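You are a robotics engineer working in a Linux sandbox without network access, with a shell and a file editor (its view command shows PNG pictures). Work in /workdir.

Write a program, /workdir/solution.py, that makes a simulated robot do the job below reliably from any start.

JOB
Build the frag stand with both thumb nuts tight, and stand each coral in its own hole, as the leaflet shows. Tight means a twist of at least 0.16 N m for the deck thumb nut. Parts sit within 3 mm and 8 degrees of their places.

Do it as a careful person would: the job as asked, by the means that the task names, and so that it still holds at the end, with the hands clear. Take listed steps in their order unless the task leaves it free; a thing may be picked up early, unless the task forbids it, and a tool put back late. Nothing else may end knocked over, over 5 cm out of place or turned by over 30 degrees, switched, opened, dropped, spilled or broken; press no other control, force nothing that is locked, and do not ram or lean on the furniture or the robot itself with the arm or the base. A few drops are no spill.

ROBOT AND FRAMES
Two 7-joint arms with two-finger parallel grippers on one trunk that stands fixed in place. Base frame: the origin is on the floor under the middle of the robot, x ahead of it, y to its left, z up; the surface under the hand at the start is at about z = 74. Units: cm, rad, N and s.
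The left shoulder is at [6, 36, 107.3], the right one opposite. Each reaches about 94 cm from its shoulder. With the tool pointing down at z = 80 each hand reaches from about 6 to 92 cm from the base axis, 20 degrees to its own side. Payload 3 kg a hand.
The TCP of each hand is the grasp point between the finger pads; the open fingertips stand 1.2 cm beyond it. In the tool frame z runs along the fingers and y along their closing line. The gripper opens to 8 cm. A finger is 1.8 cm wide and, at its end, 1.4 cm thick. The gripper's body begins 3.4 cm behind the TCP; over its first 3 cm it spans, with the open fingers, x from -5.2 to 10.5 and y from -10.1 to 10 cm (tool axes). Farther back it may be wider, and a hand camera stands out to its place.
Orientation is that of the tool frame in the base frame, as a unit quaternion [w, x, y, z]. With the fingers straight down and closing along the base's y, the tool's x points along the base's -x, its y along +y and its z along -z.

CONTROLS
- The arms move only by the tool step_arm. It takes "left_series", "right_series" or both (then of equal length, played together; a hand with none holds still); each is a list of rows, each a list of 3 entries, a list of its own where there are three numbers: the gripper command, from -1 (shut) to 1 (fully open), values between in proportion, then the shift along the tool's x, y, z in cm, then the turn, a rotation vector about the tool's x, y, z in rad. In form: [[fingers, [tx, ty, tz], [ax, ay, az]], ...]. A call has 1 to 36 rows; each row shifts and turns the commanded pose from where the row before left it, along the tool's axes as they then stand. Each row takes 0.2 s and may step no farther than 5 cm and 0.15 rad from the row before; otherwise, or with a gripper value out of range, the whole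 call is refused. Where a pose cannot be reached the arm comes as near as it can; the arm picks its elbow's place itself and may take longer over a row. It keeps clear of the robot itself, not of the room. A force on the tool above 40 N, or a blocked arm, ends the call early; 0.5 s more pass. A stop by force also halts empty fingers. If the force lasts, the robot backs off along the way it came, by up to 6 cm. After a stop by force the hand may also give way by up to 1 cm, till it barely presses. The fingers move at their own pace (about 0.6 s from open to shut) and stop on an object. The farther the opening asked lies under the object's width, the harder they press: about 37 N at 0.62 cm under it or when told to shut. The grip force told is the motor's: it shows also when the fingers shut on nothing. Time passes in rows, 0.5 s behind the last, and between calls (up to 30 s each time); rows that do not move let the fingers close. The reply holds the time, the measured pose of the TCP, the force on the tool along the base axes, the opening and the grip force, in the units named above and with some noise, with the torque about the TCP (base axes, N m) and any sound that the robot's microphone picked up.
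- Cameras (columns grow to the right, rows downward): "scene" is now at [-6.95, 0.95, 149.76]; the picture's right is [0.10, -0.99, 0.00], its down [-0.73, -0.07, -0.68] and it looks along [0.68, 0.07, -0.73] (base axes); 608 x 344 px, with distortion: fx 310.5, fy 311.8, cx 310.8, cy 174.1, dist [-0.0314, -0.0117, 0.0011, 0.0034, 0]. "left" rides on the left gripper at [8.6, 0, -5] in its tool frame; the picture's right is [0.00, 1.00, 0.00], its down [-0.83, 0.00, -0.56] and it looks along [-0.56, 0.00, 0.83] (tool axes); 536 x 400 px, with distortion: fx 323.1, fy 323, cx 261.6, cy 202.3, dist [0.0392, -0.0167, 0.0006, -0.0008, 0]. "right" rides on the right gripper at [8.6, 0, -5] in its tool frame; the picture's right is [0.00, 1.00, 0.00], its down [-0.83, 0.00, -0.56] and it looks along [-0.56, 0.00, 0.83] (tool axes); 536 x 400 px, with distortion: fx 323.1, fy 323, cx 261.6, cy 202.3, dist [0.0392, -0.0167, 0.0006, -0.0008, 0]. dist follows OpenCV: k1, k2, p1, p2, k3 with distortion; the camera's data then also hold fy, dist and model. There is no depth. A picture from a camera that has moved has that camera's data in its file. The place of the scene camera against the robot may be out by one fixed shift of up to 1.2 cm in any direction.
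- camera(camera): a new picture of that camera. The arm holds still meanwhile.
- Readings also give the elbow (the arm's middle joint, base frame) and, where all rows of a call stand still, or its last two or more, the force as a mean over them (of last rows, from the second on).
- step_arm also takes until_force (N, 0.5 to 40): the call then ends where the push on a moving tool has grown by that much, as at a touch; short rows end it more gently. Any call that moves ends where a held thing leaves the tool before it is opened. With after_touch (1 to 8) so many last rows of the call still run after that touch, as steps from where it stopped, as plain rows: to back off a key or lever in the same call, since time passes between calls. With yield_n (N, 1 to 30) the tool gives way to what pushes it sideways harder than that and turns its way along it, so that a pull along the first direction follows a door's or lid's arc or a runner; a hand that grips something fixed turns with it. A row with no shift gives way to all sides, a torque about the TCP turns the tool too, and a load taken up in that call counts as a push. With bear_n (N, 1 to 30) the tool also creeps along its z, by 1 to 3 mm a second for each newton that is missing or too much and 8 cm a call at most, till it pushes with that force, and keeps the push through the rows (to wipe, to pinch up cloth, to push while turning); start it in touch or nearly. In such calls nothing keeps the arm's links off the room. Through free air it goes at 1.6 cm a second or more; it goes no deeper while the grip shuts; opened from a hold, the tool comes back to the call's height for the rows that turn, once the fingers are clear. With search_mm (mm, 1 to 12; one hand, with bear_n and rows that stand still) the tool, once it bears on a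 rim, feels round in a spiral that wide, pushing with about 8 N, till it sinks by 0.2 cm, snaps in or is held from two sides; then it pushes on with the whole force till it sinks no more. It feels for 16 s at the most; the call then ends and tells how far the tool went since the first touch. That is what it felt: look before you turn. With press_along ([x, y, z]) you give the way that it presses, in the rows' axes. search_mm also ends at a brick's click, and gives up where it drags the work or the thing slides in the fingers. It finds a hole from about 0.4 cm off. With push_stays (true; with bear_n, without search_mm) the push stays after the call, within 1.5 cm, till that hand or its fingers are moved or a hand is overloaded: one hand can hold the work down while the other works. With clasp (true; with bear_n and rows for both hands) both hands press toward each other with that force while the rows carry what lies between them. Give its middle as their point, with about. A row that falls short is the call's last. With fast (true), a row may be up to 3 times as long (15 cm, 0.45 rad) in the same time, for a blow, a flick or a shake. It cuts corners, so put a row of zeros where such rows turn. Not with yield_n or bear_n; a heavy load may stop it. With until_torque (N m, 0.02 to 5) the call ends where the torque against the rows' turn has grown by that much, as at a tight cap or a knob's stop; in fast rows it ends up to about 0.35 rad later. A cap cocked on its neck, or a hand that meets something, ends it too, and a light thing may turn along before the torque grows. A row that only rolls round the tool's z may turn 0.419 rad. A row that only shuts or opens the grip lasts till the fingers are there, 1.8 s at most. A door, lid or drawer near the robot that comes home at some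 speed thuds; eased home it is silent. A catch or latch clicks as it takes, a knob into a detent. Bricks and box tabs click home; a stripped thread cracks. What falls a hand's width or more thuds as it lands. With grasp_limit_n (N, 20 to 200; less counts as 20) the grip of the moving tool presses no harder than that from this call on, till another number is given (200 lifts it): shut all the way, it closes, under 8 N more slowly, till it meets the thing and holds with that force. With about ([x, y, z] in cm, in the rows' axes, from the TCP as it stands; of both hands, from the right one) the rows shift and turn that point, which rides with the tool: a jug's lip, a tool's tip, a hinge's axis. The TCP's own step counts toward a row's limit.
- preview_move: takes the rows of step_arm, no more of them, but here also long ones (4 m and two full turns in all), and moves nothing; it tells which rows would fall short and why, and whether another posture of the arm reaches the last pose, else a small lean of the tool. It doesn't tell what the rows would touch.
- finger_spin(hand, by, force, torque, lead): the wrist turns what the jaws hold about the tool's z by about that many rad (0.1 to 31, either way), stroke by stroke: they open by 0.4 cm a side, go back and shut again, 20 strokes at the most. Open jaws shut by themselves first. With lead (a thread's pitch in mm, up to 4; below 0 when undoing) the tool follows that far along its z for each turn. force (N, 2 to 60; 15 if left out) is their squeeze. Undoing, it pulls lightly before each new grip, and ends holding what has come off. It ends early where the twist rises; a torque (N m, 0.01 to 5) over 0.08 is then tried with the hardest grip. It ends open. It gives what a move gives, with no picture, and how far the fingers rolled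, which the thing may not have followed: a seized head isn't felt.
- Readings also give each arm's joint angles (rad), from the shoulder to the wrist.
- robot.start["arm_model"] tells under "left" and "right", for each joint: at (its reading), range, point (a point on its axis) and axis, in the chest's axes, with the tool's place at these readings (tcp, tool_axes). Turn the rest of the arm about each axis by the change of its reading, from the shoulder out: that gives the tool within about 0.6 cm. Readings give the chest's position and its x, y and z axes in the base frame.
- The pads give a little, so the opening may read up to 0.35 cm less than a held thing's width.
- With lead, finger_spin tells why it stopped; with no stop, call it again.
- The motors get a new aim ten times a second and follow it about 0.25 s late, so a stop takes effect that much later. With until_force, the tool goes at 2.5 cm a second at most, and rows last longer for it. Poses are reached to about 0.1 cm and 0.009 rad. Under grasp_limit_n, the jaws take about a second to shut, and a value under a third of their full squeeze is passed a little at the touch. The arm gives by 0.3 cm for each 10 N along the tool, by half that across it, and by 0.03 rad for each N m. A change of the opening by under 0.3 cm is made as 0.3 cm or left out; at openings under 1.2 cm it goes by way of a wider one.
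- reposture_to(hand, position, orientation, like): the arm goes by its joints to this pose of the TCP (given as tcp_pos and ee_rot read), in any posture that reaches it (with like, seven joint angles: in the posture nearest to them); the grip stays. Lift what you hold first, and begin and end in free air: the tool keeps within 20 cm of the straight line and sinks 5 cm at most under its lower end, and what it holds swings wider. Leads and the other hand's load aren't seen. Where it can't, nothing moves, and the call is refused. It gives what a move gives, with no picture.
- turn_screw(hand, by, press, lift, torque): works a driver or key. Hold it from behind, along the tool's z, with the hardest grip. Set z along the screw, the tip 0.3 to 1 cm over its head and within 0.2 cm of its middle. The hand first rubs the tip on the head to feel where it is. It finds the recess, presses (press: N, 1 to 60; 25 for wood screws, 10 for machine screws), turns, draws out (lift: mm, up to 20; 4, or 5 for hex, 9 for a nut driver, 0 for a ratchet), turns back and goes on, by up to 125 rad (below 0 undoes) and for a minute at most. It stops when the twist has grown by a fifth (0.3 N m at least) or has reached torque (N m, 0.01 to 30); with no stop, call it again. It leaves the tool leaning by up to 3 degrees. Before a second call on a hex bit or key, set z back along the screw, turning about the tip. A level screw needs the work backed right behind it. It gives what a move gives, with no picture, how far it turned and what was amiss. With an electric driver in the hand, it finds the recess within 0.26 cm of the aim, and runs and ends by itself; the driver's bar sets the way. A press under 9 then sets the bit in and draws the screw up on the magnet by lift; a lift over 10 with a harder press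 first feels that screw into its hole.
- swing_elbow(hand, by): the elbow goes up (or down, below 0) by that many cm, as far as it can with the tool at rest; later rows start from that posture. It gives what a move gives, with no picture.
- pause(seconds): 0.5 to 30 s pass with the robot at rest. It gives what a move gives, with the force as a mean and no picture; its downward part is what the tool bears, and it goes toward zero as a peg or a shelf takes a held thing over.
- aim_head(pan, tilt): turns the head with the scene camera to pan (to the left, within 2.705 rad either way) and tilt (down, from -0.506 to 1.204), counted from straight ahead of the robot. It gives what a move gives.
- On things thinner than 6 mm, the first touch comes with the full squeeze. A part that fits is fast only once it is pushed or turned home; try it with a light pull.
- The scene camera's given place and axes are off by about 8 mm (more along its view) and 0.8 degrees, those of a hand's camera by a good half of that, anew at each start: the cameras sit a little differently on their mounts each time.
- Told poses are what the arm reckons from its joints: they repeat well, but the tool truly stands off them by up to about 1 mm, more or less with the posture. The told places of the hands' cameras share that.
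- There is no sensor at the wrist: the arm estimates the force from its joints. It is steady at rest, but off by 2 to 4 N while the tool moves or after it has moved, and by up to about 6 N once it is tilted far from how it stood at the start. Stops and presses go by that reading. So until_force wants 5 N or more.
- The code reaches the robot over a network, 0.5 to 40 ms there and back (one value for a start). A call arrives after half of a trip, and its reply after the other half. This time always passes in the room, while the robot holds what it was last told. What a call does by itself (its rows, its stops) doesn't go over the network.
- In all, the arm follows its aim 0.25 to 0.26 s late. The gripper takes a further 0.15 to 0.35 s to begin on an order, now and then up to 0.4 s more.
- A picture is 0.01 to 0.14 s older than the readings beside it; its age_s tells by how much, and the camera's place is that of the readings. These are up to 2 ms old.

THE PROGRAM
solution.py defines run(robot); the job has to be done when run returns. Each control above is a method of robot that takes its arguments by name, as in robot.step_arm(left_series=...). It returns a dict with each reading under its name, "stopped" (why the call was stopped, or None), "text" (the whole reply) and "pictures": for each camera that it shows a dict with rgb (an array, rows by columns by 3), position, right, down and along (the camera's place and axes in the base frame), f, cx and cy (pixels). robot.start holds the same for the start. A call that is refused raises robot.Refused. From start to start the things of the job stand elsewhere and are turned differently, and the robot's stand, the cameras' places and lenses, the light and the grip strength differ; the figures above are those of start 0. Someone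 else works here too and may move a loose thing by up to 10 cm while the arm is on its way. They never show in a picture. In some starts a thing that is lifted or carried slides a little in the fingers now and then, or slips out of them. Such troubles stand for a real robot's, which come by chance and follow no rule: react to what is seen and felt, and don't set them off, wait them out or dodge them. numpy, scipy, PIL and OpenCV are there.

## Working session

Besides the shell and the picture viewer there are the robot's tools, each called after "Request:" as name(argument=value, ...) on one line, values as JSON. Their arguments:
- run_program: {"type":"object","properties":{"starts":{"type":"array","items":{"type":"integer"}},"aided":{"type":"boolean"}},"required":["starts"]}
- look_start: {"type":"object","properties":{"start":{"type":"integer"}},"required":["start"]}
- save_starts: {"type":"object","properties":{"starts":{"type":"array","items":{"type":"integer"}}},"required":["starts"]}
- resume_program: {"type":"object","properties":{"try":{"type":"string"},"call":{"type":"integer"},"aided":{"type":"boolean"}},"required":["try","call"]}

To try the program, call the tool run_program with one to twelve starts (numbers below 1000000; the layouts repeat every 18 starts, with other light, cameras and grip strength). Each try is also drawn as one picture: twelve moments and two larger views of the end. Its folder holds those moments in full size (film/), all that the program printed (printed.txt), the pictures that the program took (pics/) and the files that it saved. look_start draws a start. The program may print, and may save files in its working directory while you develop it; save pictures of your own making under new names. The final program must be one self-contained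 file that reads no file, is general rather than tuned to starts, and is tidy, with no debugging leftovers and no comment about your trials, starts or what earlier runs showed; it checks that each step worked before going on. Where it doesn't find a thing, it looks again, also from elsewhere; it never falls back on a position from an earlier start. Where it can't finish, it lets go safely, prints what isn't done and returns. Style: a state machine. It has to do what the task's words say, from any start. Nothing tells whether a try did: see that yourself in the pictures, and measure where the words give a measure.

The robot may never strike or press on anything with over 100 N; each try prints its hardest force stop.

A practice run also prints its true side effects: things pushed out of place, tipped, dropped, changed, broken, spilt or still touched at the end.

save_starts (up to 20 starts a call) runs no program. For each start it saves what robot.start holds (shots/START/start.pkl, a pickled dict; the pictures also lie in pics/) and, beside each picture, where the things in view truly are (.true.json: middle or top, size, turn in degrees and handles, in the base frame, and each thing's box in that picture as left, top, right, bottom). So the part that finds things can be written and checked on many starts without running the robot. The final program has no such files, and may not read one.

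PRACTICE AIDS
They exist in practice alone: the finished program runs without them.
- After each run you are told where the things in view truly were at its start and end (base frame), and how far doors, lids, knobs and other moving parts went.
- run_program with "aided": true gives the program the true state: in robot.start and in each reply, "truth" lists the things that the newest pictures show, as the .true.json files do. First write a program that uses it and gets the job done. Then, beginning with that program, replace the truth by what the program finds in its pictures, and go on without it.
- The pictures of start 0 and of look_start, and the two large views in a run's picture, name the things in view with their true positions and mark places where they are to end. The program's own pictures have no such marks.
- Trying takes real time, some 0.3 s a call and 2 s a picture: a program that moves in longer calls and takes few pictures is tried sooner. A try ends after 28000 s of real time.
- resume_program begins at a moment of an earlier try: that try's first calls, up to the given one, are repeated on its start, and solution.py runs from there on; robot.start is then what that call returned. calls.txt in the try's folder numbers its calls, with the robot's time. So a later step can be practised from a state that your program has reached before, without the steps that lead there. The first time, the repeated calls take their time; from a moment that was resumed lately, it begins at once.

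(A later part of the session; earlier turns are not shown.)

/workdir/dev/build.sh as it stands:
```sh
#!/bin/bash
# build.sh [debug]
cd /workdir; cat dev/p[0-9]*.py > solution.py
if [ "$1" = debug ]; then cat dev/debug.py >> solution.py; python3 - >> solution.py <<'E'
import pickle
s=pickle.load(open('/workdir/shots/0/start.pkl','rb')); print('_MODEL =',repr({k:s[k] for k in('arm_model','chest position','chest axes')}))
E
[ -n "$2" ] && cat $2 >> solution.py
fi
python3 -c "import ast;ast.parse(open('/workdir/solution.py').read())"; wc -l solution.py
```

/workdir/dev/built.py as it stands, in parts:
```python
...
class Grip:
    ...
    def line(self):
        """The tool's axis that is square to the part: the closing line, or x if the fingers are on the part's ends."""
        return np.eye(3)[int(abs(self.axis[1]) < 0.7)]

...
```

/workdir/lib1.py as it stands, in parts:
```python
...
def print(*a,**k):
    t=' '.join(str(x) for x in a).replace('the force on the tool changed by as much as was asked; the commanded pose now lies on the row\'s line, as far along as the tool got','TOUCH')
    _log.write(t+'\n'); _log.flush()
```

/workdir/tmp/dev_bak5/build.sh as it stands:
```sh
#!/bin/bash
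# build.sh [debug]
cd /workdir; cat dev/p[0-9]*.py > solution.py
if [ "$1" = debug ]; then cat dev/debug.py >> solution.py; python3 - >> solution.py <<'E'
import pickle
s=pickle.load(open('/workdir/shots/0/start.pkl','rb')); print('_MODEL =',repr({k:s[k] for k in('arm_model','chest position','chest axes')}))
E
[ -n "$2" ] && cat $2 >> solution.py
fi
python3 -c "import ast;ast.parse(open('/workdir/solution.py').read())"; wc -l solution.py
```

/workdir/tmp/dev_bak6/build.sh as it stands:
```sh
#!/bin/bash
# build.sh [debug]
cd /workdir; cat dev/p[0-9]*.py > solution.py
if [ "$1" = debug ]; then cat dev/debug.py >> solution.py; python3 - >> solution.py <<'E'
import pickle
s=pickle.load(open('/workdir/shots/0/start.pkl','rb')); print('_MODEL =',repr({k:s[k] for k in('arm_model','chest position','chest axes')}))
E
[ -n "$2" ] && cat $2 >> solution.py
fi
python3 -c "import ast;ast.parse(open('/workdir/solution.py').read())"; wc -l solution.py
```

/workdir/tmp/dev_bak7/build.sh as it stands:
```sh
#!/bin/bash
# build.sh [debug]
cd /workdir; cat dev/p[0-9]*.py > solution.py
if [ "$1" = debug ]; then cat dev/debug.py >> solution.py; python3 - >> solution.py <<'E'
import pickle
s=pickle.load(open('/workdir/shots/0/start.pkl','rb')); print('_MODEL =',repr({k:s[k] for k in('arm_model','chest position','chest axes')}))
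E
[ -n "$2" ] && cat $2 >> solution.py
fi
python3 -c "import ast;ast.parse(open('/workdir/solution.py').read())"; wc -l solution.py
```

Request:
run_program(starts=[212,213,218,222], aided=true)

```text
start 212: the program ran to its end; ended at 951 s after 639 calls; force stops 0; side effects: none; picture: runs/043_start212/film.png
truly, at the start (base frame, cm): frag stand base middle [63.0, -0.7, 78.3], turned -86.0 degrees; upper deck middle [50.8, -0.1, 76.2], turned -92.0 degrees; deck spacer middle [62.4, 36.3, 76.0], turned -80.0 degrees; deck spacer middle [62.0, -39.3, 76.0], turned 37.0 degrees; purple branch coral middle [76.1, -36.4, 77.3], turned -134.0 degrees; green branch coral middle [76.8, -24.9, 77.3], turned -90.0 degrees; pink branch coral middle [76.0, 13.3, 75.2], turned 168.0 degrees; blue branch coral middle [50.9, -25.1, 77.3], turned -42.0 degrees; yellow branch coral middle [78.3, -7.9, 77.3], turned -45.0 degrees; red dome coral middle [72.1, 41.5, 76.2], turned -7.0 degrees; green polyp coral middle [59.0, -34.4, 76.1], turned 20.0 degrees; teal dome coral middle [53.2, 36.6, 76.2], turned -21.0 degrees; orange polyp coral middle [47.4, 25.7, 76.1], turned 91.0 degrees; yellow dome coral middle [83.2, -26.9, 76.2], turned -146.0 degrees; purple polyp coral middle [77.5, -2.1, 76.1], turned -64.0 degrees; deck thumb nut middle [79.3, 4.0, 74.8], turned 174.0 degrees
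truly, at the end (base frame, cm): frag stand base middle [63.2, -1.3, 78.3], turned -85.0 degrees; upper deck middle [66.5, -1.0, 81.4], turned -85.0 degrees; deck spacer middle [65.3, 12.4, 79.0], turned -99.0 degrees; deck spacer middle [67.5, -14.4, 79.0], turned 76.0 degrees; purple branch coral middle [65.6, 8.1, 83.5], turned -93.0 degrees; green branch coral middle [66.1, 3.5, 83.5], turned -30.0 degrees; pink branch coral middle [66.4, -1.0, 83.5], turned -64.0 degrees; blue branch coral middle [66.8, -5.6, 83.5], turned -31.0 degrees; yellow branch coral middle [67.2, -10.1, 83.5], turned -64.0 degrees; red dome coral middle [58.5, 10.5, 77.6], turned 4.0 degrees; green polyp coral middle [58.8, 5.7, 77.5], turned 78.0 degrees; teal dome coral middle [59.2, 0.8, 77.6], turned 30.0 degrees; orange polyp coral middle [59.6, -3.9, 77.5], turned 61.0 degrees; yellow dome coral middle [60.0, -8.8, 77.6], turned -126.0 degrees; purple polyp coral middle [60.4, -13.6, 77.5], turned 176.0 degrees; deck thumb nut middle [65.4, 12.4, 82.6], turned -166.0 degrees
The stand is built and every coral stands in its hole.

start 213: the program ran to its end; ended at 1037 s after 741 calls; force stops 0; side effects: none; picture: runs/043_start213/film.png
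truly, at the start (base frame, cm): frag stand base middle [66.1, -9.6, 78.3], turned -92.0 degrees; upper deck middle [54.8, -9.0, 76.2], turned -88.0 degrees; deck spacer middle [47.7, -6.7, 76.0], turned -68.0 degrees; deck spacer middle [54.4, -46.6, 76.0], turned -73.0 degrees; purple branch coral middle [72.4, -47.4, 77.3], turned 52.0 degrees; green branch coral middle [80.3, -11.1, 77.3], turned 1.0 degrees; pink branch coral middle [58.9, 31.1, 77.3], turned 167.0 degrees; blue branch coral middle [73.6, -24.5, 75.3], turned -15.0 degrees; yellow branch coral middle [54.8, -29.7, 77.3], turned 104.0 degrees; red dome coral middle [54.7, 11.9, 76.2], turned 139.0 degrees; green polyp coral middle [53.0, -39.8, 76.1], turned 139.0 degrees; teal dome coral middle [65.4, 32.2, 76.2], turned -103.0 degrees; orange polyp coral middle [79.8, 4.3, 76.1], turned 99.0 degrees; yellow dome coral middle [83.9, -19.2, 75.6], turned -72.0 degrees; purple polyp coral middle [55.4, 18.8, 76.1], turned -114.0 degrees; deck thumb nut middle [53.8, 24.6, 74.8], turned -141.0 degrees
truly, at the end (base frame, cm): frag stand base middle [65.7, -9.9, 78.3], turned -93.0 degrees; upper deck middle [69.0, -10.0, 81.4], turned -93.0 degrees; deck spacer middle [68.3, -23.5, 79.0], turned -53.0 degrees; purple branch coral middle [69.3, -0.8, 83.5], turned 82.0 degrees; green branch coral middle [69.1, -5.5, 83.5], turned -109.0 degrees; pink branch coral middle [68.9, -10.0, 83.5], turned 137.0 degrees; blue branch coral middle [68.7, -14.6, 83.5], turned -70.0 degrees; yellow branch coral middle [68.4, -19.1, 83.5], turned 124.0 degrees; red dome coral middle [62.6, 2.3, 77.6], turned 150.0 degrees; green polyp coral middle [62.3, -2.4, 77.5], turned 164.0 degrees; teal dome coral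 middle [62.0, -7.4, 77.6], turned -73.0 degrees; orange polyp coral middle [61.8, -12.0, 77.5], turned 120.0 degrees; yellow dome coral middle [61.6, -16.9, 77.6], turned 44.0 degrees; purple polyp coral middle [61.4, -21.8, 77.5], turned -94.0 degrees; deck thumb nut middle [69.6, 3.4, 82.6], turned -141.0 degrees; deck thumb nut middle [68.3, -23.5, 82.6], turned -10.0 degrees
The stand is built and every coral stands in its hole.

start 218: the program ran to its end; ended at 828 s after 618 calls; force stops 0; side effects: none; picture: runs/043_start218/film.png
truly, at the start (base frame, cm): frag stand base middle [69.0, -5.6, 78.3], turned -96.0 degrees; upper deck middle [53.9, -5.9, 76.2], turned -97.0 degrees; deck spacer middle [60.3, -1.8, 76.0], turned -13.0 degrees; deck spacer middle [57.7, -23.2, 76.0], turned -38.0 degrees; purple branch coral middle [80.6, -7.6, 77.3], turned 36.0 degrees; green branch coral middle [81.9, -37.4, 77.3], turned 36.0 degrees; pink branch coral middle [83.3, -0.1, 77.3], turned -109.0 degrees; blue branch coral middle [51.5, -47.4, 77.3], turned 46.0 degrees; yellow branch coral middle [65.4, -26.4, 77.3], turned -80.0 degrees; red dome coral middle [57.9, 16.6, 76.2], turned 157.0 degrees; green polyp coral middle [46.1, -33.3, 76.1], turned 10.0 degrees; teal dome coral middle [83.9, 13.1, 76.2], turned -117.0 degrees; orange polyp coral middle [65.9, 32.1, 76.1], turned 90.0 degrees; yellow dome coral middle [78.3, -23.5, 76.2], turned -87.0 degrees; purple polyp coral middle [48.7, -1.5, 76.1], turned 89.0 degrees; deck thumb nut middle [59.7, 27.1, 74.8], turned 136.0 degrees
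truly, at the end (base frame, cm): frag stand base middle [68.9, -5.7, 78.3], turned -96.0 degrees; upper deck middle [72.2, -6.0, 81.4], turned -96.0 degrees; deck spacer middle [73.6, 7.4, 79.0], turned -13.0 degrees; deck spacer middle [70.8, -19.4, 79.0], turned -41.0 degrees; purple branch coral middle [73.2, 3.2, 83.5], turned 43.0 degrees; green branch coral middle [72.5, -1.5, 83.5], turned -164.0 degrees; pink branch coral middle [72.2, -6.0, 83.5], turned -129.0 degrees; blue branch coral middle [71.7, -10.6, 83.5], turned 96.0 degrees; yellow branch coral middle [71.3, -15.3, 83.5], turned -71.0 degrees; red dome coral middle [66.4, 6.6, 77.6], turned 158.0 degrees; green polyp coral middle [66.0, 2.0, 77.5], turned -3.0 degrees; teal dome coral middle [65.4, -2.8, 77.6], turned -99.0 degrees; orange polyp coral middle [64.9, -7.6, 77.5], turned 46.0 degrees; yellow dome coral middle [64.3, -12.5, 77.6], turned -167.0 degrees; purple polyp coral middle [63.8, -17.3, 77.5], turned 99.0 degrees; deck thumb nut middle [73.6, 7.4, 82.6], turned 83.0 degrees
The stand is built and every coral stands in its hole.

start 222: the program ran to its end; ended at 1006 s after 715 calls; force stops 0; side effects: none; picture: runs/043_start222/film.png
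truly, at the start (base frame, cm): frag stand base middle [67.4, -4.1, 78.3], turned -94.0 degrees; upper deck middle [50.4, 2.0, 76.2], turned -90.0 degrees; deck spacer middle [58.1, 3.6, 76.0], turned 56.0 degrees; deck spacer middle [58.2, -42.5, 76.0], turned 75.0 degrees; purple branch coral middle [53.3, -32.4, 77.3], turned 91.0 degrees; green branch coral middle [79.0, -12.2, 77.3], turned -127.0 degrees; pink branch coral middle [81.0, 8.7, 77.3], turned -107.0 degrees; blue branch coral middle [53.4, -22.7, 77.3], turned 99.0 degrees; yellow branch coral middle [65.0, -22.2, 77.3], turned 89.0 degrees; red dome coral middle [80.4, 17.4, 76.2], turned -115.0 degrees; green polyp coral middle [78.4, -22.3, 76.1], turned -75.0 degrees; teal dome coral middle [84.2, 23.1, 76.2], turned -83.0 degrees; orange polyp coral middle [63.7, 34.6, 76.1], turned -125.0 degrees; yellow dome coral middle [80.1, -32.4, 76.2], turned 125.0 degrees; purple polyp coral middle [73.4, 13.9, 76.1], turned -81.0 degrees; deck thumb nut middle [54.3, 30.4, 74.8], turned -118.0 degrees
truly, at the end (base frame, cm): frag stand base middle [66.7, -3.1, 78.3], turned -93.0 degrees; upper deck middle [69.9, -3.3, 81.4], turned -93.0 degrees; deck spacer middle [70.6, 10.2, 79.0], turned 65.0 degrees; deck spacer middle [69.2, -16.8, 79.0], turned 105.0 degrees; purple branch coral middle [70.4, 5.9, 83.5], turned 71.0 degrees; green branch coral middle [70.1, 1.2, 83.5], turned 174.0 degrees; pink branch coral middle [69.9, -3.3, 83.5], turned -85.0 degrees; blue branch coral middle [69.6, -7.9, 83.5], turned 139.0 degrees; yellow branch coral middle [69.4, -12.4, 83.5], turned 109.0 degrees; red dome coral middle [63.5, 9.0, 77.6], turned -124.0 degrees; green polyp coral middle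 [63.3, 4.3, 77.5], turned -87.0 degrees; teal dome coral middle [63.1, -0.5, 77.6], turned -40.0 degrees; orange polyp coral middle [62.8, -5.4, 77.5], turned -166.0 degrees; yellow dome coral middle [62.7, -10.2, 77.6], turned 143.0 degrees; purple polyp coral middle [62.4, -15.0, 77.5], turned 17.0 degrees; deck thumb nut middle [70.6, 10.2, 82.6], turned -168.0 degrees
approach: the purple polyp coral is not where it was
The stand is built and every coral stands in its hole.
```

```bash
cd /workdir; dev/build.sh; cmp solution.py tmp/clean_v2.py && echo same-as-run-042; cat > tmp/t93.py <<'E'
import sys,difflib,re
def load(r):
    L=[l.split() for l in open(f'/workdir/runs/{r}/calls.txt')]; out=[];t0=0
    for l in L: t=float(l[1]); out.append((int(l[0]),l[3],round(t-t0,1))); t0=t
    return out
s=sys.argv[1]; A=load('042_start'+s); B=load('043_start'+s)
state={};cur=''
for l in open(f'/workdir/runs/043_start{s}/log.txt'):
    m=re.match(r' *[\d.]+ c(\d+) (.*)',l)
    if not m: continue
    if m[2].startswith('=='): cur=m[2][3:]
    else: state.setdefault(int(m[1]),cur)
def segs(X):
    out=[];cur=[]
    for c in X:
        if c[1]=='camera':
            if cur: out.append(cur); cur=[]
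        elif c[1]!='preview_move': cur.append(c)
    return out
for g in segs(A)[9:-9]:
    print(g[0][0],' '.join(('S' if c[1]=='finger_spin' else '')+str(c[2]) for c in g),end=' | ')
print()
E
python tmp/t93.py 212; python tmp/t93.py 213
```

```text
2502 solution.py
same-as-run-042
31 3.1 | 34 2.9 3.3 | 39 3.9 | 42 2.6 3.0 | 47 1.2 | 50 0.9 | 53 2.5 | 56 0.7 1.3 1.0 1.5 1.5 1.0 2.3 4.1 1.1 | 69 3.0 1.3 1.9 1.1 1.3 4.9 3.5 | 79 2.0 | 81 1.5 2.8 0.9 1.5 1.0 4.5 3.5 | 92 3.2 | 95 0.7 1.3 1.2 1.5 0.9 3.0 | 103 1.8 | 105 1.3 0.8 1.4 1.1 1.5 1.0 2.1 | 115 3.4 | 118 0.8 0.7 1.3 1.2 1.5 0.9 1.7 | 127 1.9 | 129 1.4 1.8 7.8 1.2 1.5 0.9 | 137 3.1 3.0 | 142 2.5 | 145 1.5 1.3 1.2 1.5 0.9 1.9 | 153 2.0 | 155 1.5 6.8 0.9 1.5 1.0 | 162 2.1 | 165 2.4 | 168 0.8 1.3 1.7 1.5 0.9 1.3 | 176 1.8 | 178 1.4 3.2 1.5 1.5 1.0 | 185 3.3 2.5 | 190 2.5 | 193 0.7 1.3 1.2 1.5 0.9 1.1 | 201 2.1 | 203 1.6 0.7 0.8 0.7 1.9 0.8 2.5 1.1 2.9 1.2 3.8 1.1 3.0 1.1 2.9 1.2 2.9 1.1 3.4 1.1 2.9 1.0 3.3 1.1 3.0 0.9 3.3 1.2 2.9 1.1 4.2 0.9 2.9 1.2 1.5 1.1 1.8 0.7 S19.7 0.7 0.8 0.7 0.7 0.8 0.7 1.1 0.8 0.7 0.7 0.8 0.9 1.5 1.0 | 258 4.6 3.5 | 263 2.4 | 266 0.8 1.3 1.1 1.6 1.1 1.5 | 274 2.2 | 276 1.6 1.7 0.8 4.1 1.6 3.0 1.1 1.2 1.4 1.2 0.9 3.9 1.5 3.1 0.9 2.9 1.2 2.9 1.1 3.1 1.1 1.9 1.2 3.0 1.1 3.0 0.9 1.7 1.1 1.4 1.1 0.9 1.1 0.9 0.8 S21.2 0.9 0.7 0.8 0.7 0.7 0.8 1.1 0.7 0.8 0.7 0.7 0.8 0.7 0.7 0.8 0.9 0.7 S38.2 0.7 0.8 0.7 0.7 0.8 0.7 1.3 0.8 0.7 0.7 0.8 1.1 1.5 1.0 | 346 1.7 | 349 2.5 | 352 0.7 0.7 1.4 1.6 1.5 1.1 3.1 | 361 2.3 | 363 1.6 3.2 0.9 1.5 1.0 | 370 2.9 | 373 3.2 | 376 0.7 1.3 1.7 1.5 0.9 3.9 | 384 2.0 | 386 1.5 3.1 1.1 1.6 0.9 | 393 2.6 | 396 3.1 | 399 0.8 1.3 1.8 1.6 0.9 1.5 | 407 2.0 | 409 1.6 0.7 3.0 1.5 1.5 1.0 | 417 2.7 | 420 3.2 | 423 0.7 1.4 1.3 1.6 0.9 2.5 | 431 2.8 | 433 1.7 3.2 0.9 1.5 1.0 | 440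 4.4 | 443 2.4 | 446 0.7 1.3 1.7 1.5 1.0 2.6 | 454 2.0 | 456 1.5 0.7 3.3 1.1 1.6 0.9 | 464 3.1 3.3 | 469 3.2 | 472 0.7 1.4 0.7 1.6 1.6 0.9 3.0 | 481 2.0 | 483 1.5 3.2 1.0 1.5 0.9 | 490 2.8 2.1 | 495 2.4 | 498 0.7 1.4 0.7 1.9 1.5 0.9 3.3 | 507 2.0 | 509 1.4 3.2 1.2 1.5 0.9 | 516 3.6 2.1 | 521 2.5 | 524 0.7 0.7 1.4 1.6 1.5 1.0 3.2 | 533 2.0 | 535 1.5 1.8 11.4 1.1 1.6 0.9 | 543 1.7 | 546 2.5 | 549 0.7 1.4 1.6 1.5 1.1 2.9 | 557 2.7 | 559 1.4 0.8 3.1 1.1 1.5 1.0 | 567 4.1 3.1 | 572 2.4 | 575 0.7 1.0 0.9 1.3 1.7 1.5 0.9 3.5 | 585 2.0 | 587 1.4 2.0 3.3 1.1 1.6 0.9 | 595 5.3 | 598 2.4 | 601 0.7 1.4 1.1 1.5 1.0 5.0 | 609 2.0 | 
31 3.1 | 34 3.1 3.5 | 39 3.8 | 42 2.7 3.7 | 47 1.8 | 50 1.7 | 53 2.5 | 56 0.7 1.4 1.1 1.5 0.9 2.7 4.1 1.1 | 68 2.9 1.3 1.6 0.9 1.3 4.2 3.5 | 78 1.9 | 80 1.5 0.7 0.7 0.7 3.0 1.1 1.5 0.9 2.9 3.5 | 94 4.3 2.7 3.2 | 100 1.0 | 103 2.6 | 106 0.7 1.3 1.6 1.5 0.9 1.4 7.5 1.2 1.1 1.5 0.9 2.2 3.1 1.1 | 124 1.9 | 127 1.9 | 130 1.5 | 133 2.7 | 136 2.3 | 139 2.5 | 142 3.5 | 146 2.6 2.4 | 151 1.8 | 154 0.9 | 157 3.3 | 160 0.9 1.3 0.9 1.5 0.9 4.9 4.8 1.3 | 172 2.8 1.3 1.6 1.2 1.3 4.3 1.6 0.7 4.5 | 185 1.9 | 187 1.4 1.8 18.1 1.8 1.5 1.7 2.0 | 197 2.4 | 200 0.7 0.7 1.3 1.1 1.5 0.9 1.7 | 209 1.9 | 211 1.5 1.6 21.5 2.0 1.5 0.9 | 219 5.7 2.0 | 224 2.4 | 227 0.7 0.7 0.8 1.3 1.0 1.6 0.9 1.9 | 237 2.1 | 239 1.4 0.7 0.7 6.8 0.9 1.5 0.9 | 248 2.1 | 251 2.4 | 254 0.7 1.3 1.6 1.5 0.9 1.5 | 262 1.9 | 264 1.4 3.3 1.4 1.5 0.9 | 271 3.1 2.7 | 276 2.4 | 279 0.7 0.7 0.7 1.3 1.2 1.5 0.8 2.5 | 289 2.3 | 291 1.7 1.7 0.7 2.7 1.1 3.3 1.6 2.9 2.0 3.0 1.5 3.1 1.1 2.9 1.1 3.0 1.1 3.0 1.1 2.9 1.1 2.9 1.1 4.5 1.1 2.9 1.0 3.0 1.5 2.9 1.1 1.5 1.4 1.7 0.7 S18.7 0.8 0.7 0.7 0.7 0.7 0.7 1.1 0.7 0.7 0.7 0.7 1.1 1.5 1.1 | 343 4.8 4.6 | 348 2.4 | 351 0.7 0.7 1.3 1.1 1.5 0.9 1.7 | 360 2.0 | 362 1.5 1.8 0.7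 1.6 1.1 1.5 1.1 3.5 1.4 2.9 1.1 4.2 1.1 2.9 1.1 4.5 1.1 3.6 1.1 3.7 1.9 2.9 1.1 4.5 1.4 2.9 1.1 1.8 1.1 1.5 1.1 3.2 1.5 3.0 1.1 2.3 1.4 1.7 0.7 S16.4 0.7 0.7 0.7 0.7 0.7 0.7 1.1 0.7 0.8 0.7 0.7 1.1 1.5 0.9 | 418 1.7 | 421 2.5 | 424 0.7 1.3 1.6 1.5 1.0 3.2 | 432 2.0 | 434 1.5 3.2 0.9 1.5 0.9 | 441 5.2 | 444 2.4 | 447 0.7 1.3 1.4 1.5 0.9 3.4 | 455 2.0 | 457 1.6 0.7 0.7 0.8 3.1 1.4 1.5 0.9 | 467 3.1 3.1 | 472 3.1 | 475 0.7 1.3 1.6 1.5 0.9 3.7 | 483 2.0 | 485 1.4 0.8 3.0 1.6 1.5 0.9 | 493 3.7 3.9 | 498 2.4 | 501 0.7 1.5 1.1 1.5 0.9 3.4 | 509 2.1 | 511 1.6 3.3 1.1 1.5 0.9 | 518 1.6 | 521 2.4 | 524 0.8 1.3 1.1 1.5 0.9 1.6 | 532 2.2 | 534 1.5 3.2 0.9 1.5 0.9 | 541 2.7 2.7 | 546 2.4 | 549 0.7 1.3 0.7 1.6 1.5 0.9 1.3 | 558 1.9 | 560 1.4 1.7 4.0 1.1 1.5 0.9 | 568 3.1 2.1 | 573 2.4 | 576 0.7 1.3 0.7 1.6 1.5 0.9 2.3 | 585 1.9 | 587 1.5 3.0 1.1 1.5 0.9 | 594 3.1 2.3 | 599 2.4 | 602 0.7 1.3 1.8 1.5 0.9 3.1 | 610 2.0 | 612 1.4 0.7 0.7 3.1 1.3 1.5 0.9 | 621 3.3 | 624 2.5 | 627 0.7 1.3 0.9 1.5 0.9 3.2 | 635 2.1 | 637 1.4 3.3 1.1 1.5 0.9 | 644 2.3 | 647 2.5 | 650 0.8 0.6 1.4 1.6 1.5 0.9 3.2 | 659 2.1 | 661 1.5 3.2 1.1 1.6 0.9 | 668 2.9 | 671 2.6 | 674 1.5 1.3 1.6 1.5 0.9 2.7 | 682 1.9 | 
```

```bash
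cd /workdir; cat > solution.py <<'E'
def run(robot):
    print([line[:230] for line in robot.start["text"].split("\n") if "stop" in line or "tcp_pos" in line or "width" in line])
E
```

```text
(no output)
```

Request:
resume_program(try="042_start212", call=276)

```text
start 212: the program ran to its end; ended at 394 s after 0 calls; force stops 1, the hardest at 40 N; side effects: fg nut is still touched; picture: runs/044_start212/film.png
truly, at the start (base frame, cm): frag stand base middle [63.0, -0.7, 78.3], turned -86.0 degrees; upper deck middle [50.8, -0.1, 76.2], turned -92.0 degrees; deck spacer middle [62.4, 36.3, 76.0], turned -80.0 degrees; deck spacer middle [62.0, -39.3, 76.0], turned 37.0 degrees; purple branch coral middle [76.1, -36.4, 77.3], turned -134.0 degrees; green branch coral middle [76.8, -24.9, 77.3], turned -90.0 degrees; pink branch coral middle [76.0, 13.3, 75.2], turned 168.0 degrees; blue branch coral middle [50.9, -25.1, 77.3], turned -42.0 degrees; yellow branch coral middle [78.3, -7.9, 77.3], turned -45.0 degrees; red dome coral middle [72.1, 41.5, 76.2], turned -7.0 degrees; green polyp coral middle [59.0, -34.4, 76.1], turned 20.0 degrees; teal dome coral middle [53.2, 36.6, 76.2], turned -21.0 degrees; orange polyp coral middle [47.4, 25.7, 76.1], turned 91.0 degrees; yellow dome coral middle [83.2, -26.9, 76.2], turned -146.0 degrees; purple polyp coral middle [77.5, -2.1, 76.1], turned -64.0 degrees; deck thumb nut middle [79.3, 4.0, 74.8], turned 174.0 degrees
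truly, at the end (base frame, cm): frag stand base middle [63.0, -0.6, 78.3], turned -86.0 degrees; upper deck middle [66.3, -0.4, 81.4], turned -86.0 degrees; deck spacer middle [65.3, 13.0, 79.0], turned -100.0 degrees; deck spacer middle [67.3, -13.8, 79.0], turned 76.0 degrees; purple branch coral middle [76.1, -36.4, 77.3], turned -134.0 degrees; pink branch coral middle [60.9, -21.6, 78.1], turned -113.0 degrees; blue branch coral middle [50.9, -25.1, 77.3], turned -42.0 degrees; yellow branch coral middle [78.3, -7.9, 77.3], turned -45.0 degrees; red dome coral middle [72.1, 41.5, 76.2], turned -7.0 degrees; green polyp coral middle [59.0, -34.4, 76.1], turned 20.0 degrees; teal dome coral middle [53.2, 36.6, 76.2], turned -21.0 degrees; orange polyp coral middle [47.4, 25.7, 76.1], turned 91.0 degrees; purple polyp coral middle [77.5, -2.1, 76.1], turned -64.0 degrees; deck thumb nut middle [65.3, 13.1, 82.6], turned -159.0 degrees; deck thumb nut middle [67.3, -13.9, 84.1], turned 132.0 degrees; coral holder middle [66.6, -24.5, 75.2], turned -90.0 degrees
['left_tcp_pos: [38.05, 50.02, 108.05]', 'left_width: 3.63', 'right_tcp_pos: [67.26, -13.88, 84.86]', 'right_width: 2.33', 'stops so far: 1, the hardest at 40 N']
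```

Request:
resume_program(try="042_start212", call=71)

```text
start 212: the program ran to its end; ended at 105 s after 0 calls; force stops 0; side effects: fg pink branch is still touched; picture: runs/045_start212/film.png
truly, at the start (base frame, cm): frag stand base middle [63.0, -0.7, 78.3], turned -86.0 degrees; upper deck middle [50.8, -0.1, 76.2], turned -92.0 degrees; deck spacer middle [62.4, 36.3, 76.0], turned -80.0 degrees; deck spacer middle [62.0, -39.3, 76.0], turned 37.0 degrees; purple branch coral middle [76.1, -36.4, 77.3], turned -134.0 degrees; green branch coral middle [76.8, -24.9, 77.3], turned -90.0 degrees; pink branch coral middle [76.0, 13.3, 75.2], turned 168.0 degrees; blue branch coral middle [50.9, -25.1, 77.3], turned -42.0 degrees; yellow branch coral middle [78.3, -7.9, 77.3], turned -45.0 degrees; red dome coral middle [72.1, 41.5, 76.2], turned -7.0 degrees; green polyp coral middle [59.0, -34.4, 76.1], turned 20.0 degrees; teal dome coral middle [53.2, 36.6, 76.2], turned -21.0 degrees; orange polyp coral middle [47.4, 25.7, 76.1], turned 91.0 degrees; yellow dome coral middle [83.2, -26.9, 76.2], turned -146.0 degrees; purple polyp coral middle [77.5, -2.1, 76.1], turned -64.0 degrees; deck thumb nut middle [79.3, 4.0, 74.8], turned 174.0 degrees
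truly, at the end (base frame, cm): frag stand base middle [63.0, -0.7, 78.3], turned -86.0 degrees; upper deck middle [50.8, -0.1, 76.2], turned -92.0 degrees; deck spacer middle [62.4, 36.3, 76.0], turned -80.0 degrees; deck spacer middle [62.0, -39.3, 76.0], turned 37.0 degrees; purple branch coral middle [76.1, -36.4, 77.3], turned -134.0 degrees; pink branch coral middle [50.0, -2.7, 93.5], turned 178.0 degrees; blue branch coral middle [50.9, -25.1, 77.3], turned -42.0 degrees; yellow branch coral middle [78.3, -7.9, 77.3], turned -45.0 degrees; red dome coral middle [72.1, 41.5, 76.2], turned -7.0 degrees; green polyp coral middle [59.0, -34.4, 76.1], turned 20.0 degrees; teal dome coral middle [53.2, 36.6, 76.2], turned -21.0 degrees; orange polyp coral middle [47.4, 25.7, 76.1], turned 91.0 degrees; purple polyp coral middle [77.5, -2.1, 76.1], turned -64.0 degrees; deck thumb nut middle [79.3, 4.0, 74.8], turned 174.0 degrees; deck rest middle [50.8, -0.1, 74.9], turned -92.0 degrees; coral holder middle [66.6, -24.5, 75.2], turned -90.0 degrees
['left_tcp_pos: [50.0, 0.03, 92.0]', 'left_width: 0.95', 'right_tcp_pos: [49.93, -2.6, 93.41]', 'right_width: 2.79']
```

Request:
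resume_program(try="042_start213", call=174)

```text
start 213: the program ran to its end; ended at 246 s after 0 calls; force stops 0; side effects: fg yellow dome is still touched; picture: runs/046_start213/film.png
truly, at the start (base frame, cm): frag stand base middle [66.1, -9.6, 78.3], turned -92.0 degrees; upper deck middle [54.8, -9.0, 76.2], turned -88.0 degrees; deck spacer middle [47.7, -6.7, 76.0], turned -68.0 degrees; deck spacer middle [54.4, -46.6, 76.0], turned -73.0 degrees; purple branch coral middle [72.4, -47.4, 77.3], turned 52.0 degrees; green branch coral middle [80.3, -11.1, 77.3], turned 1.0 degrees; pink branch coral middle [58.9, 31.1, 77.3], turned 167.0 degrees; blue branch coral middle [73.6, -24.5, 75.3], turned -15.0 degrees; yellow branch coral middle [54.8, -29.7, 77.3], turned 104.0 degrees; red dome coral middle [54.7, 11.9, 76.2], turned 139.0 degrees; green polyp coral middle [53.0, -39.8, 76.1], turned 139.0 degrees; teal dome coral middle [65.4, 32.2, 76.2], turned -103.0 degrees; orange polyp coral middle [79.8, 4.3, 76.1], turned 99.0 degrees; yellow dome coral middle [83.9, -19.2, 75.6], turned -72.0 degrees; purple polyp coral middle [55.4, 18.8, 76.1], turned -114.0 degrees; deck thumb nut middle [53.8, 24.6, 74.8], turned -141.0 degrees
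truly, at the end (base frame, cm): frag stand base middle [66.1, -9.6, 78.3], turned -92.0 degrees; upper deck middle [54.8, -9.0, 76.2], turned -88.0 degrees; deck spacer middle [47.7, -6.7, 76.0], turned -68.0 degrees; deck spacer middle [54.4, -46.6, 76.0], turned -73.0 degrees; purple branch coral middle [72.4, -47.4, 77.3], turned 52.0 degrees; green branch coral middle [80.3, -11.1, 77.3], turned 1.0 degrees; pink branch coral middle [58.9, 31.1, 77.3], turned 167.0 degrees; blue branch coral middle [67.8, 14.8, 78.1], turned -61.0 degrees; yellow branch coral middle [54.8, -29.7, 77.3], turned 104.0 degrees; red dome coral middle [54.7, 11.9, 76.2], turned 139.0 degrees; green polyp coral middle [53.0, -39.8, 76.1], turned 139.0 degrees; teal dome coral middle [65.4, 32.2, 76.2], turned -103.0 degrees; orange polyp coral middle [79.8, 4.3, 76.1], turned 99.0 degrees; yellow dome coral middle [50.0, 1.8, 93.0], turned 156.0 degrees; purple polyp coral middle [55.4, 18.8, 76.1], turned -114.0 degrees; deck thumb nut middle [53.8, 24.6, 74.8], turned -141.0 degrees
['left_tcp_pos: [49.98, 2.53, 93.5]', 'left_width: 2.84', 'right_tcp_pos: [50.0, -0.03, 91.95]', 'right_width: 0.95']
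```

Request:
resume_program(try="042_start212", call=203)

```text
start 212: the program ran to its end; ended at 270 s after 0 calls; force stops 1, the hardest at 40 N; side effects: fg nut is still touched; picture: runs/047_start212/film.png
truly, at the start (base frame, cm): frag stand base middle [63.0, -0.7, 78.3], turned -86.0 degrees; upper deck middle [50.8, -0.1, 76.2], turned -92.0 degrees; deck spacer middle [62.4, 36.3, 76.0], turned -80.0 degrees; deck spacer middle [62.0, -39.3, 76.0], turned 37.0 degrees; purple branch coral middle [76.1, -36.4, 77.3], turned -134.0 degrees; green branch coral middle [76.8, -24.9, 77.3], turned -90.0 degrees; pink branch coral middle [76.0, 13.3, 75.2], turned 168.0 degrees; blue branch coral middle [50.9, -25.1, 77.3], turned -42.0 degrees; yellow branch coral middle [78.3, -7.9, 77.3], turned -45.0 degrees; red dome coral middle [72.1, 41.5, 76.2], turned -7.0 degrees; green polyp coral middle [59.0, -34.4, 76.1], turned 20.0 degrees; teal dome coral middle [53.2, 36.6, 76.2], turned -21.0 degrees; orange polyp coral middle [47.4, 25.7, 76.1], turned 91.0 degrees; yellow dome coral middle [83.2, -26.9, 76.2], turned -146.0 degrees; purple polyp coral middle [77.5, -2.1, 76.1], turned -64.0 degrees; deck thumb nut middle [79.3, 4.0, 74.8], turned 174.0 degrees
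truly, at the end (base frame, cm): frag stand base middle [63.0, -0.6, 78.3], turned -86.0 degrees; upper deck middle [66.3, -0.4, 81.4], turned -86.0 degrees; deck spacer middle [65.2, 13.1, 79.0], turned -100.0 degrees; deck spacer middle [67.3, -13.8, 79.0], turned 76.0 degrees; purple branch coral middle [76.1, -36.4, 77.3], turned -134.0 degrees; green branch coral middle [76.8, -24.9, 77.3], turned -90.0 degrees; pink branch coral middle [60.9, -21.6, 78.1], turned -113.0 degrees; blue branch coral middle [50.9, -25.1, 77.3], turned -42.0 degrees; yellow branch coral middle [78.3, -7.9, 77.3], turned -45.0 degrees; red dome coral middle [72.1, 41.5, 76.2], turned -7.0 degrees; green polyp coral middle [59.0, -34.4, 76.1], turned 20.0 degrees; teal dome coral middle [53.2, 36.6, 76.2], turned -21.0 degrees; orange polyp coral middle [47.4, 25.7, 76.1], turned 91.0 degrees; yellow dome coral middle [83.2, -26.9, 76.2], turned -146.0 degrees; purple polyp coral middle [77.5, -2.1, 76.1], turned -64.0 degrees; deck thumb nut middle [65.4, 13.1, 84.1], turned -146.0 degrees
['left_tcp_pos: [65.43, 13.11, 84.98]', 'left_width: 2.35', 'right_tcp_pos: [37.79, -49.89, 108.17]', 'right_width: 5.9', 'stops so far: 1, the hardest at 40 N']
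```

Request:
resume_program(try="042_start213", call=291)

```text
start 213: the program ran to its end; ended at 422 s after 0 calls; force stops 0; side effects: fg nut is still touched; picture: runs/048_start213/film.png
truly, at the start (base frame, cm): frag stand base middle [66.1, -9.6, 78.3], turned -92.0 degrees; upper deck middle [54.8, -9.0, 76.2], turned -88.0 degrees; deck spacer middle [47.7, -6.7, 76.0], turned -68.0 degrees; deck spacer middle [54.4, -46.6, 76.0], turned -73.0 degrees; purple branch coral middle [72.4, -47.4, 77.3], turned 52.0 degrees; green branch coral middle [80.3, -11.1, 77.3], turned 1.0 degrees; pink branch coral middle [58.9, 31.1, 77.3], turned 167.0 degrees; blue branch coral middle [73.6, -24.5, 75.3], turned -15.0 degrees; yellow branch coral middle [54.8, -29.7, 77.3], turned 104.0 degrees; red dome coral middle [54.7, 11.9, 76.2], turned 139.0 degrees; green polyp coral middle [53.0, -39.8, 76.1], turned 139.0 degrees; teal dome coral middle [65.4, 32.2, 76.2], turned -103.0 degrees; orange polyp coral middle [79.8, 4.3, 76.1], turned 99.0 degrees; yellow dome coral middle [83.9, -19.2, 75.6], turned -72.0 degrees; purple polyp coral middle [55.4, 18.8, 76.1], turned -114.0 degrees; deck thumb nut middle [53.8, 24.6, 74.8], turned -141.0 degrees
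truly, at the end (base frame, cm): frag stand base middle [65.7, -9.3, 78.3], turned -92.0 degrees; upper deck middle [69.0, -9.4, 81.4], turned -92.0 degrees; deck spacer middle [69.4, 4.1, 79.0], turned -49.0 degrees; deck spacer middle [68.6, -23.0, 79.0], turned -52.0 degrees; purple branch coral middle [72.4, -47.4, 77.3], turned 52.0 degrees; green branch coral middle [80.3, -11.1, 77.3], turned 1.0 degrees; pink branch coral middle [58.9, 31.1, 77.3], turned 167.0 degrees; blue branch coral middle [67.6, 14.9, 78.1], turned -62.0 degrees; yellow branch coral middle [54.8, -29.7, 77.3], turned 104.0 degrees; red dome coral middle [54.7, 11.9, 76.2], turned 139.0 degrees; green polyp coral middle [53.0, -39.8, 76.1], turned 139.0 degrees; teal dome coral middle [65.4, 32.2, 76.2], turned -103.0 degrees; yellow dome coral middle [61.9, 20.9, 77.0], turned 47.0 degrees; purple polyp coral middle [55.4, 18.8, 76.1], turned -114.0 degrees; deck thumb nut middle [67.0, -48.8, 74.8], turned -14.0 degrees; coral holder middle [67.6, 17.8, 75.2], turned -91.0 degrees
['left_tcp_pos: [69.38, 4.09, 84.99]', 'left_width: 2.41', 'right_tcp_pos: [37.86, -49.95, 107.93]', 'right_width: 5.89']
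```

Request:
resume_program(try="042_start212", call=131)

```text
start 212: the program ran to its end; ended at 192 s after 0 calls; force stops 1, the hardest at 40 N; side effects: fg spacer is still touched; picture: runs/049_start212/film.png
truly, at the start (base frame, cm): frag stand base middle [63.0, -0.7, 78.3], turned -86.0 degrees; upper deck middle [50.8, -0.1, 76.2], turned -92.0 degrees; deck spacer middle [62.4, 36.3, 76.0], turned -80.0 degrees; deck spacer middle [62.0, -39.3, 76.0], turned 37.0 degrees; purple branch coral middle [76.1, -36.4, 77.3], turned -134.0 degrees; green branch coral middle [76.8, -24.9, 77.3], turned -90.0 degrees; pink branch coral middle [76.0, 13.3, 75.2], turned 168.0 degrees; blue branch coral middle [50.9, -25.1, 77.3], turned -42.0 degrees; yellow branch coral middle [78.3, -7.9, 77.3], turned -45.0 degrees; red dome coral middle [72.1, 41.5, 76.2], turned -7.0 degrees; green polyp coral middle [59.0, -34.4, 76.1], turned 20.0 degrees; teal dome coral middle [53.2, 36.6, 76.2], turned -21.0 degrees; orange polyp coral middle [47.4, 25.7, 76.1], turned 91.0 degrees; yellow dome coral middle [83.2, -26.9, 76.2], turned -146.0 degrees; purple polyp coral middle [77.5, -2.1, 76.1], turned -64.0 degrees; deck thumb nut middle [79.3, 4.0, 74.8], turned 174.0 degrees
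truly, at the end (base frame, cm): frag stand base middle [63.0, -0.6, 78.3], turned -86.0 degrees; upper deck middle [50.8, -0.1, 76.2], turned -92.0 degrees; deck spacer middle [65.3, 13.1, 79.0], turned -100.0 degrees; deck spacer middle [62.0, -39.3, 76.0], turned 37.0 degrees; purple branch coral middle [76.1, -36.4, 77.3], turned -134.0 degrees; green branch coral middle [76.8, -24.9, 77.3], turned -90.0 degrees; pink branch coral middle [60.9, -21.6, 78.1], turned -113.0 degrees; blue branch coral middle [50.9, -25.1, 77.3], turned -42.0 degrees; yellow branch coral middle [78.3, -7.9, 77.3], turned -45.0 degrees; red dome coral middle [72.1, 41.5, 76.2], turned -7.0 degrees; green polyp coral middle [59.0, -34.4, 76.1], turned 20.0 degrees; teal dome coral middle [53.2, 36.6, 76.2], turned -21.0 degrees; orange polyp coral middle [47.4, 25.7, 76.1], turned 91.0 degrees; yellow dome coral middle [83.2, -26.9, 76.2], turned -146.0 degrees; purple polyp coral middle [77.5, -2.1, 76.1], turned -64.0 degrees; deck thumb nut middle [56.0, 20.0, 74.8], turned -146.0 degrees
['left_tcp_pos: [65.34, 13.1, 80.17]', 'left_width: 2.2', 'right_tcp_pos: [37.95, -49.97, 108.06]', 'right_width: 3.74', 'stops so far: 1, the hardest at 40 N', 'stopped in row 4 (left hand): it sank and bears again, or is held from two sides; the commanded pose is now the measured one']
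```

Request:
resume_program(try="042_start213", call=367)

```text
start 213: the program ran to its end; ended at 552 s after 0 calls; force stops 0; side effects: none; picture: runs/050_start213/film.png
truly, at the start (base frame, cm): frag stand base middle [66.1, -9.6, 78.3], turned -92.0 degrees; upper deck middle [54.8, -9.0, 76.2], turned -88.0 degrees; deck spacer middle [47.7, -6.7, 76.0], turned -68.0 degrees; deck spacer middle [54.4, -46.6, 76.0], turned -73.0 degrees; purple branch coral middle [72.4, -47.4, 77.3], turned 52.0 degrees; green branch coral middle [80.3, -11.1, 77.3], turned 1.0 degrees; pink branch coral middle [58.9, 31.1, 77.3], turned 167.0 degrees; blue branch coral middle [73.6, -24.5, 75.3], turned -15.0 degrees; yellow branch coral middle [54.8, -29.7, 77.3], turned 104.0 degrees; red dome coral middle [54.7, 11.9, 76.2], turned 139.0 degrees; green polyp coral middle [53.0, -39.8, 76.1], turned 139.0 degrees; teal dome coral middle [65.4, 32.2, 76.2], turned -103.0 degrees; orange polyp coral middle [79.8, 4.3, 76.1], turned 99.0 degrees; yellow dome coral middle [83.9, -19.2, 75.6], turned -72.0 degrees; purple polyp coral middle [55.4, 18.8, 76.1], turned -114.0 degrees; deck thumb nut middle [53.8, 24.6, 74.8], turned -141.0 degrees
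truly, at the end (base frame, cm): frag stand base middle [65.6, -9.4, 78.3], turned -92.0 degrees; upper deck middle [69.0, -9.5, 81.4], turned -92.0 degrees; deck spacer middle [69.3, 4.0, 79.0], turned -49.0 degrees; deck spacer middle [68.6, -23.1, 79.0], turned -52.0 degrees; purple branch coral middle [72.4, -47.4, 77.3], turned 52.0 degrees; green branch coral middle [80.3, -11.1, 77.3], turned 1.0 degrees; pink branch coral middle [58.9, 31.1, 77.3], turned 167.0 degrees; blue branch coral middle [67.6, 14.9, 78.1], turned -62.0 degrees; yellow branch coral middle [54.8, -29.7, 77.3], turned 104.0 degrees; red dome coral middle [54.7, 11.9, 76.2], turned 139.0 degrees; green polyp coral middle [53.0, -39.8, 76.1], turned 139.0 degrees; teal dome coral middle [65.4, 32.2, 76.2], turned -103.0 degrees; orange polyp coral middle [79.8, 4.3, 76.1], turned 99.0 degrees; yellow dome coral middle [61.9, 20.9, 77.0], turned 47.0 degrees; purple polyp coral middle [55.4, 18.8, 76.1], turned -114.0 degrees; deck thumb nut middle [69.3, 4.0, 82.6], turned -138.0 degrees
['left_tcp_pos: [38.18, 50.07, 108.05]', 'left_width: 3.65', 'right_tcp_pos: [68.51, -23.1, 84.1]', 'right_width: 3.17']
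```

Request:
resume_program(try="042_start212", call=130)

```text
start 212: the program ran to its end; ended at 184 s after 0 calls; force stops 1, the hardest at 40 N; side effects: fg spacer is still touched; picture: runs/051_start212/film.png
truly, at the start (base frame, cm): frag stand base middle [63.0, -0.7, 78.3], turned -86.0 degrees; upper deck middle [50.8, -0.1, 76.2], turned -92.0 degrees; deck spacer middle [62.4, 36.3, 76.0], turned -80.0 degrees; deck spacer middle [62.0, -39.3, 76.0], turned 37.0 degrees; purple branch coral middle [76.1, -36.4, 77.3], turned -134.0 degrees; green branch coral middle [76.8, -24.9, 77.3], turned -90.0 degrees; pink branch coral middle [76.0, 13.3, 75.2], turned 168.0 degrees; blue branch coral middle [50.9, -25.1, 77.3], turned -42.0 degrees; yellow branch coral middle [78.3, -7.9, 77.3], turned -45.0 degrees; red dome coral middle [72.1, 41.5, 76.2], turned -7.0 degrees; green polyp coral middle [59.0, -34.4, 76.1], turned 20.0 degrees; teal dome coral middle [53.2, 36.6, 76.2], turned -21.0 degrees; orange polyp coral middle [47.4, 25.7, 76.1], turned 91.0 degrees; yellow dome coral middle [83.2, -26.9, 76.2], turned -146.0 degrees; purple polyp coral middle [77.5, -2.1, 76.1], turned -64.0 degrees; deck thumb nut middle [79.3, 4.0, 74.8], turned 174.0 degrees
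truly, at the end (base frame, cm): frag stand base middle [63.0, -0.7, 78.3], turned -86.0 degrees; upper deck middle [50.8, -0.1, 76.2], turned -92.0 degrees; deck spacer middle [65.2, 13.1, 84.7], turned -100.0 degrees; deck spacer middle [62.0, -39.3, 76.0], turned 37.0 degrees; purple branch coral middle [76.1, -36.4, 77.3], turned -134.0 degrees; green branch coral middle [76.8, -24.9, 77.3], turned -90.0 degrees; pink branch coral middle [60.9, -21.6, 78.1], turned -113.0 degrees; blue branch coral middle [50.9, -25.1, 77.3], turned -42.0 degrees; yellow branch coral middle [78.3, -7.9, 77.3], turned -45.0 degrees; red dome coral middle [72.1, 41.5, 76.2], turned -7.0 degrees; green polyp coral middle [59.0, -34.4, 76.1], turned 20.0 degrees; teal dome coral middle [53.2, 36.6, 76.2], turned -21.0 degrees; orange polyp coral middle [47.4, 25.7, 76.1], turned 91.0 degrees; yellow dome coral middle [83.2, -26.9, 76.2], turned -146.0 degrees; purple polyp coral middle [77.5, -2.1, 76.1], turned -64.0 degrees; deck thumb nut middle [56.0, 20.0, 74.8], turned -146.0 degrees
['left_tcp_pos: [65.27, 13.11, 85.87]', 'left_width: 2.2', 'right_tcp_pos: [37.95, -50.0, 108.06]', 'right_width: 3.74', 'stops so far: 1, the hardest at 40 N', "stopped in row 7 (left hand): the force on the tool changed by as much as was asked; the commanded pose now lies on the row's line, as far along as the tool got"]
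```

Request:
resume_program(try="042_start213", call=561)

```text
start 213: the program ran to its end; ended at 811 s after 0 calls; force stops 1, the hardest at 40 N; side effects: fg red dome is still touched; picture: runs/052_start213/film.png
truly, at the start (base frame, cm): frag stand base middle [66.1, -9.6, 78.3], turned -92.0 degrees; upper deck middle [54.8, -9.0, 76.2], turned -88.0 degrees; deck spacer middle [47.7, -6.7, 76.0], turned -68.0 degrees; deck spacer middle [54.4, -46.6, 76.0], turned -73.0 degrees; purple branch coral middle [72.4, -47.4, 77.3], turned 52.0 degrees; green branch coral middle [80.3, -11.1, 77.3], turned 1.0 degrees; pink branch coral middle [58.9, 31.1, 77.3], turned 167.0 degrees; blue branch coral middle [73.6, -24.5, 75.3], turned -15.0 degrees; yellow branch coral middle [54.8, -29.7, 77.3], turned 104.0 degrees; red dome coral middle [54.7, 11.9, 76.2], turned 139.0 degrees; green polyp coral middle [53.0, -39.8, 76.1], turned 139.0 degrees; teal dome coral middle [65.4, 32.2, 76.2], turned -103.0 degrees; orange polyp coral middle [79.8, 4.3, 76.1], turned 99.0 degrees; yellow dome coral middle [83.9, -19.2, 75.6], turned -72.0 degrees; purple polyp coral middle [55.4, 18.8, 76.1], turned -114.0 degrees; deck thumb nut middle [53.8, 24.6, 74.8], turned -141.0 degrees
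truly, at the end (base frame, cm): frag stand base middle [65.6, -9.5, 78.3], turned -92.0 degrees; upper deck middle [69.0, -9.6, 81.4], turned -92.0 degrees; deck spacer middle [68.6, -23.2, 79.0], turned -52.0 degrees; pink branch coral middle [69.0, -9.6, 83.5], turned 127.0 degrees; blue branch coral middle [68.8, -14.3, 83.5], turned -61.0 degrees; yellow branch coral middle [68.6, -18.8, 83.5], turned 134.0 degrees; red dome coral middle [62.0, 2.7, 79.2], turned 158.0 degrees; green polyp coral middle [53.0, -39.8, 76.1], turned 139.0 degrees; teal dome coral middle [65.4, 32.2, 76.2], turned -103.0 degrees; orange polyp coral middle [79.8, 4.3, 76.1], turned 99.0 degrees; yellow dome coral middle [61.9, 20.9, 77.0], turned 47.0 degrees; purple polyp coral middle [55.4, 18.8, 76.1], turned -114.0 degrees; deck thumb nut middle [68.5, -23.1, 82.6], turned -10.0 degrees; deck rest middle [54.8, -9.0, 74.9], turned -88.0 degrees; coral holder middle [67.6, 17.9, 75.2], turned -91.0 degrees; frag stand leaflet middle [97.5, -3.7, 87.3], turned -100.0 degrees
['left_tcp_pos: [62.17, 2.64, 79.93]', 'left_width: 2.9', 'right_tcp_pos: [38.12, -50.02, 108.07]', 'right_width: 3.74', 'stops so far: 1, the hardest at 40 N', "stopped in row 6 (left hand): the force on the tool changed by as much as was asked; the commanded pose now lies on the row's line, as far along as the tool got"]
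```

Request:
resume_program(try="042_start212", call=82)

```text
start 212: the program ran to its end; ended at 123 s after 0 calls; force stops 0; side effects: fg pink branch is still touched; picture: runs/053_start212/film.png
truly, at the start (base frame, cm): frag stand base middle [63.0, -0.7, 78.3], turned -86.0 degrees; upper deck middle [50.8, -0.1, 76.2], turned -92.0 degrees; deck spacer middle [62.4, 36.3, 76.0], turned -80.0 degrees; deck spacer middle [62.0, -39.3, 76.0], turned 37.0 degrees; purple branch coral middle [76.1, -36.4, 77.3], turned -134.0 degrees; green branch coral middle [76.8, -24.9, 77.3], turned -90.0 degrees; pink branch coral middle [76.0, 13.3, 75.2], turned 168.0 degrees; blue branch coral middle [50.9, -25.1, 77.3], turned -42.0 degrees; yellow branch coral middle [78.3, -7.9, 77.3], turned -45.0 degrees; red dome coral middle [72.1, 41.5, 76.2], turned -7.0 degrees; green polyp coral middle [59.0, -34.4, 76.1], turned 20.0 degrees; teal dome coral middle [53.2, 36.6, 76.2], turned -21.0 degrees; orange polyp coral middle [47.4, 25.7, 76.1], turned 91.0 degrees; yellow dome coral middle [83.2, -26.9, 76.2], turned -146.0 degrees; purple polyp coral middle [77.5, -2.1, 76.1], turned -64.0 degrees; deck thumb nut middle [79.3, 4.0, 74.8], turned 174.0 degrees
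truly, at the end (base frame, cm): frag stand base middle [63.0, -0.7, 78.3], turned -86.0 degrees; upper deck middle [50.8, -0.1, 76.2], turned -92.0 degrees; deck spacer middle [62.4, 36.3, 76.0], turned -80.0 degrees; deck spacer middle [62.0, -39.3, 76.0], turned 37.0 degrees; pink branch coral middle [60.8, -21.6, 78.1], turned -113.0 degrees; blue branch coral middle [50.9, -25.1, 77.3], turned -42.0 degrees; yellow branch coral middle [78.3, -7.9, 77.3], turned -45.0 degrees; red dome coral middle [72.1, 41.5, 76.2], turned -7.0 degrees; green polyp coral middle [59.0, -34.4, 76.1], turned 20.0 degrees; teal dome coral middle [53.2, 36.6, 76.2], turned -21.0 degrees; orange polyp coral middle [47.4, 25.7, 76.1], turned 91.0 degrees; purple polyp coral middle [77.5, -2.1, 76.1], turned -64.0 degrees; deck thumb nut middle [79.3, 4.0, 74.8], turned 174.0 degrees; deck thumb nut middle [74.8, -15.4, 74.8], turned 123.0 degrees; coral holder middle [66.6, -24.5, 75.2], turned -90.0 degrees; deck rest middle [50.8, -0.1, 74.9], turned -92.0 degrees
['left_tcp_pos: [38.06, 49.98, 107.95]', 'left_width: 2.05', 'right_tcp_pos: [60.84, -21.61, 77.95]', 'right_width: 2.79', "stopped in row 12 (right hand): the force on the tool changed by as much as was asked; the commanded pose now lies on the row's line, as far along as the tool got"]
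```

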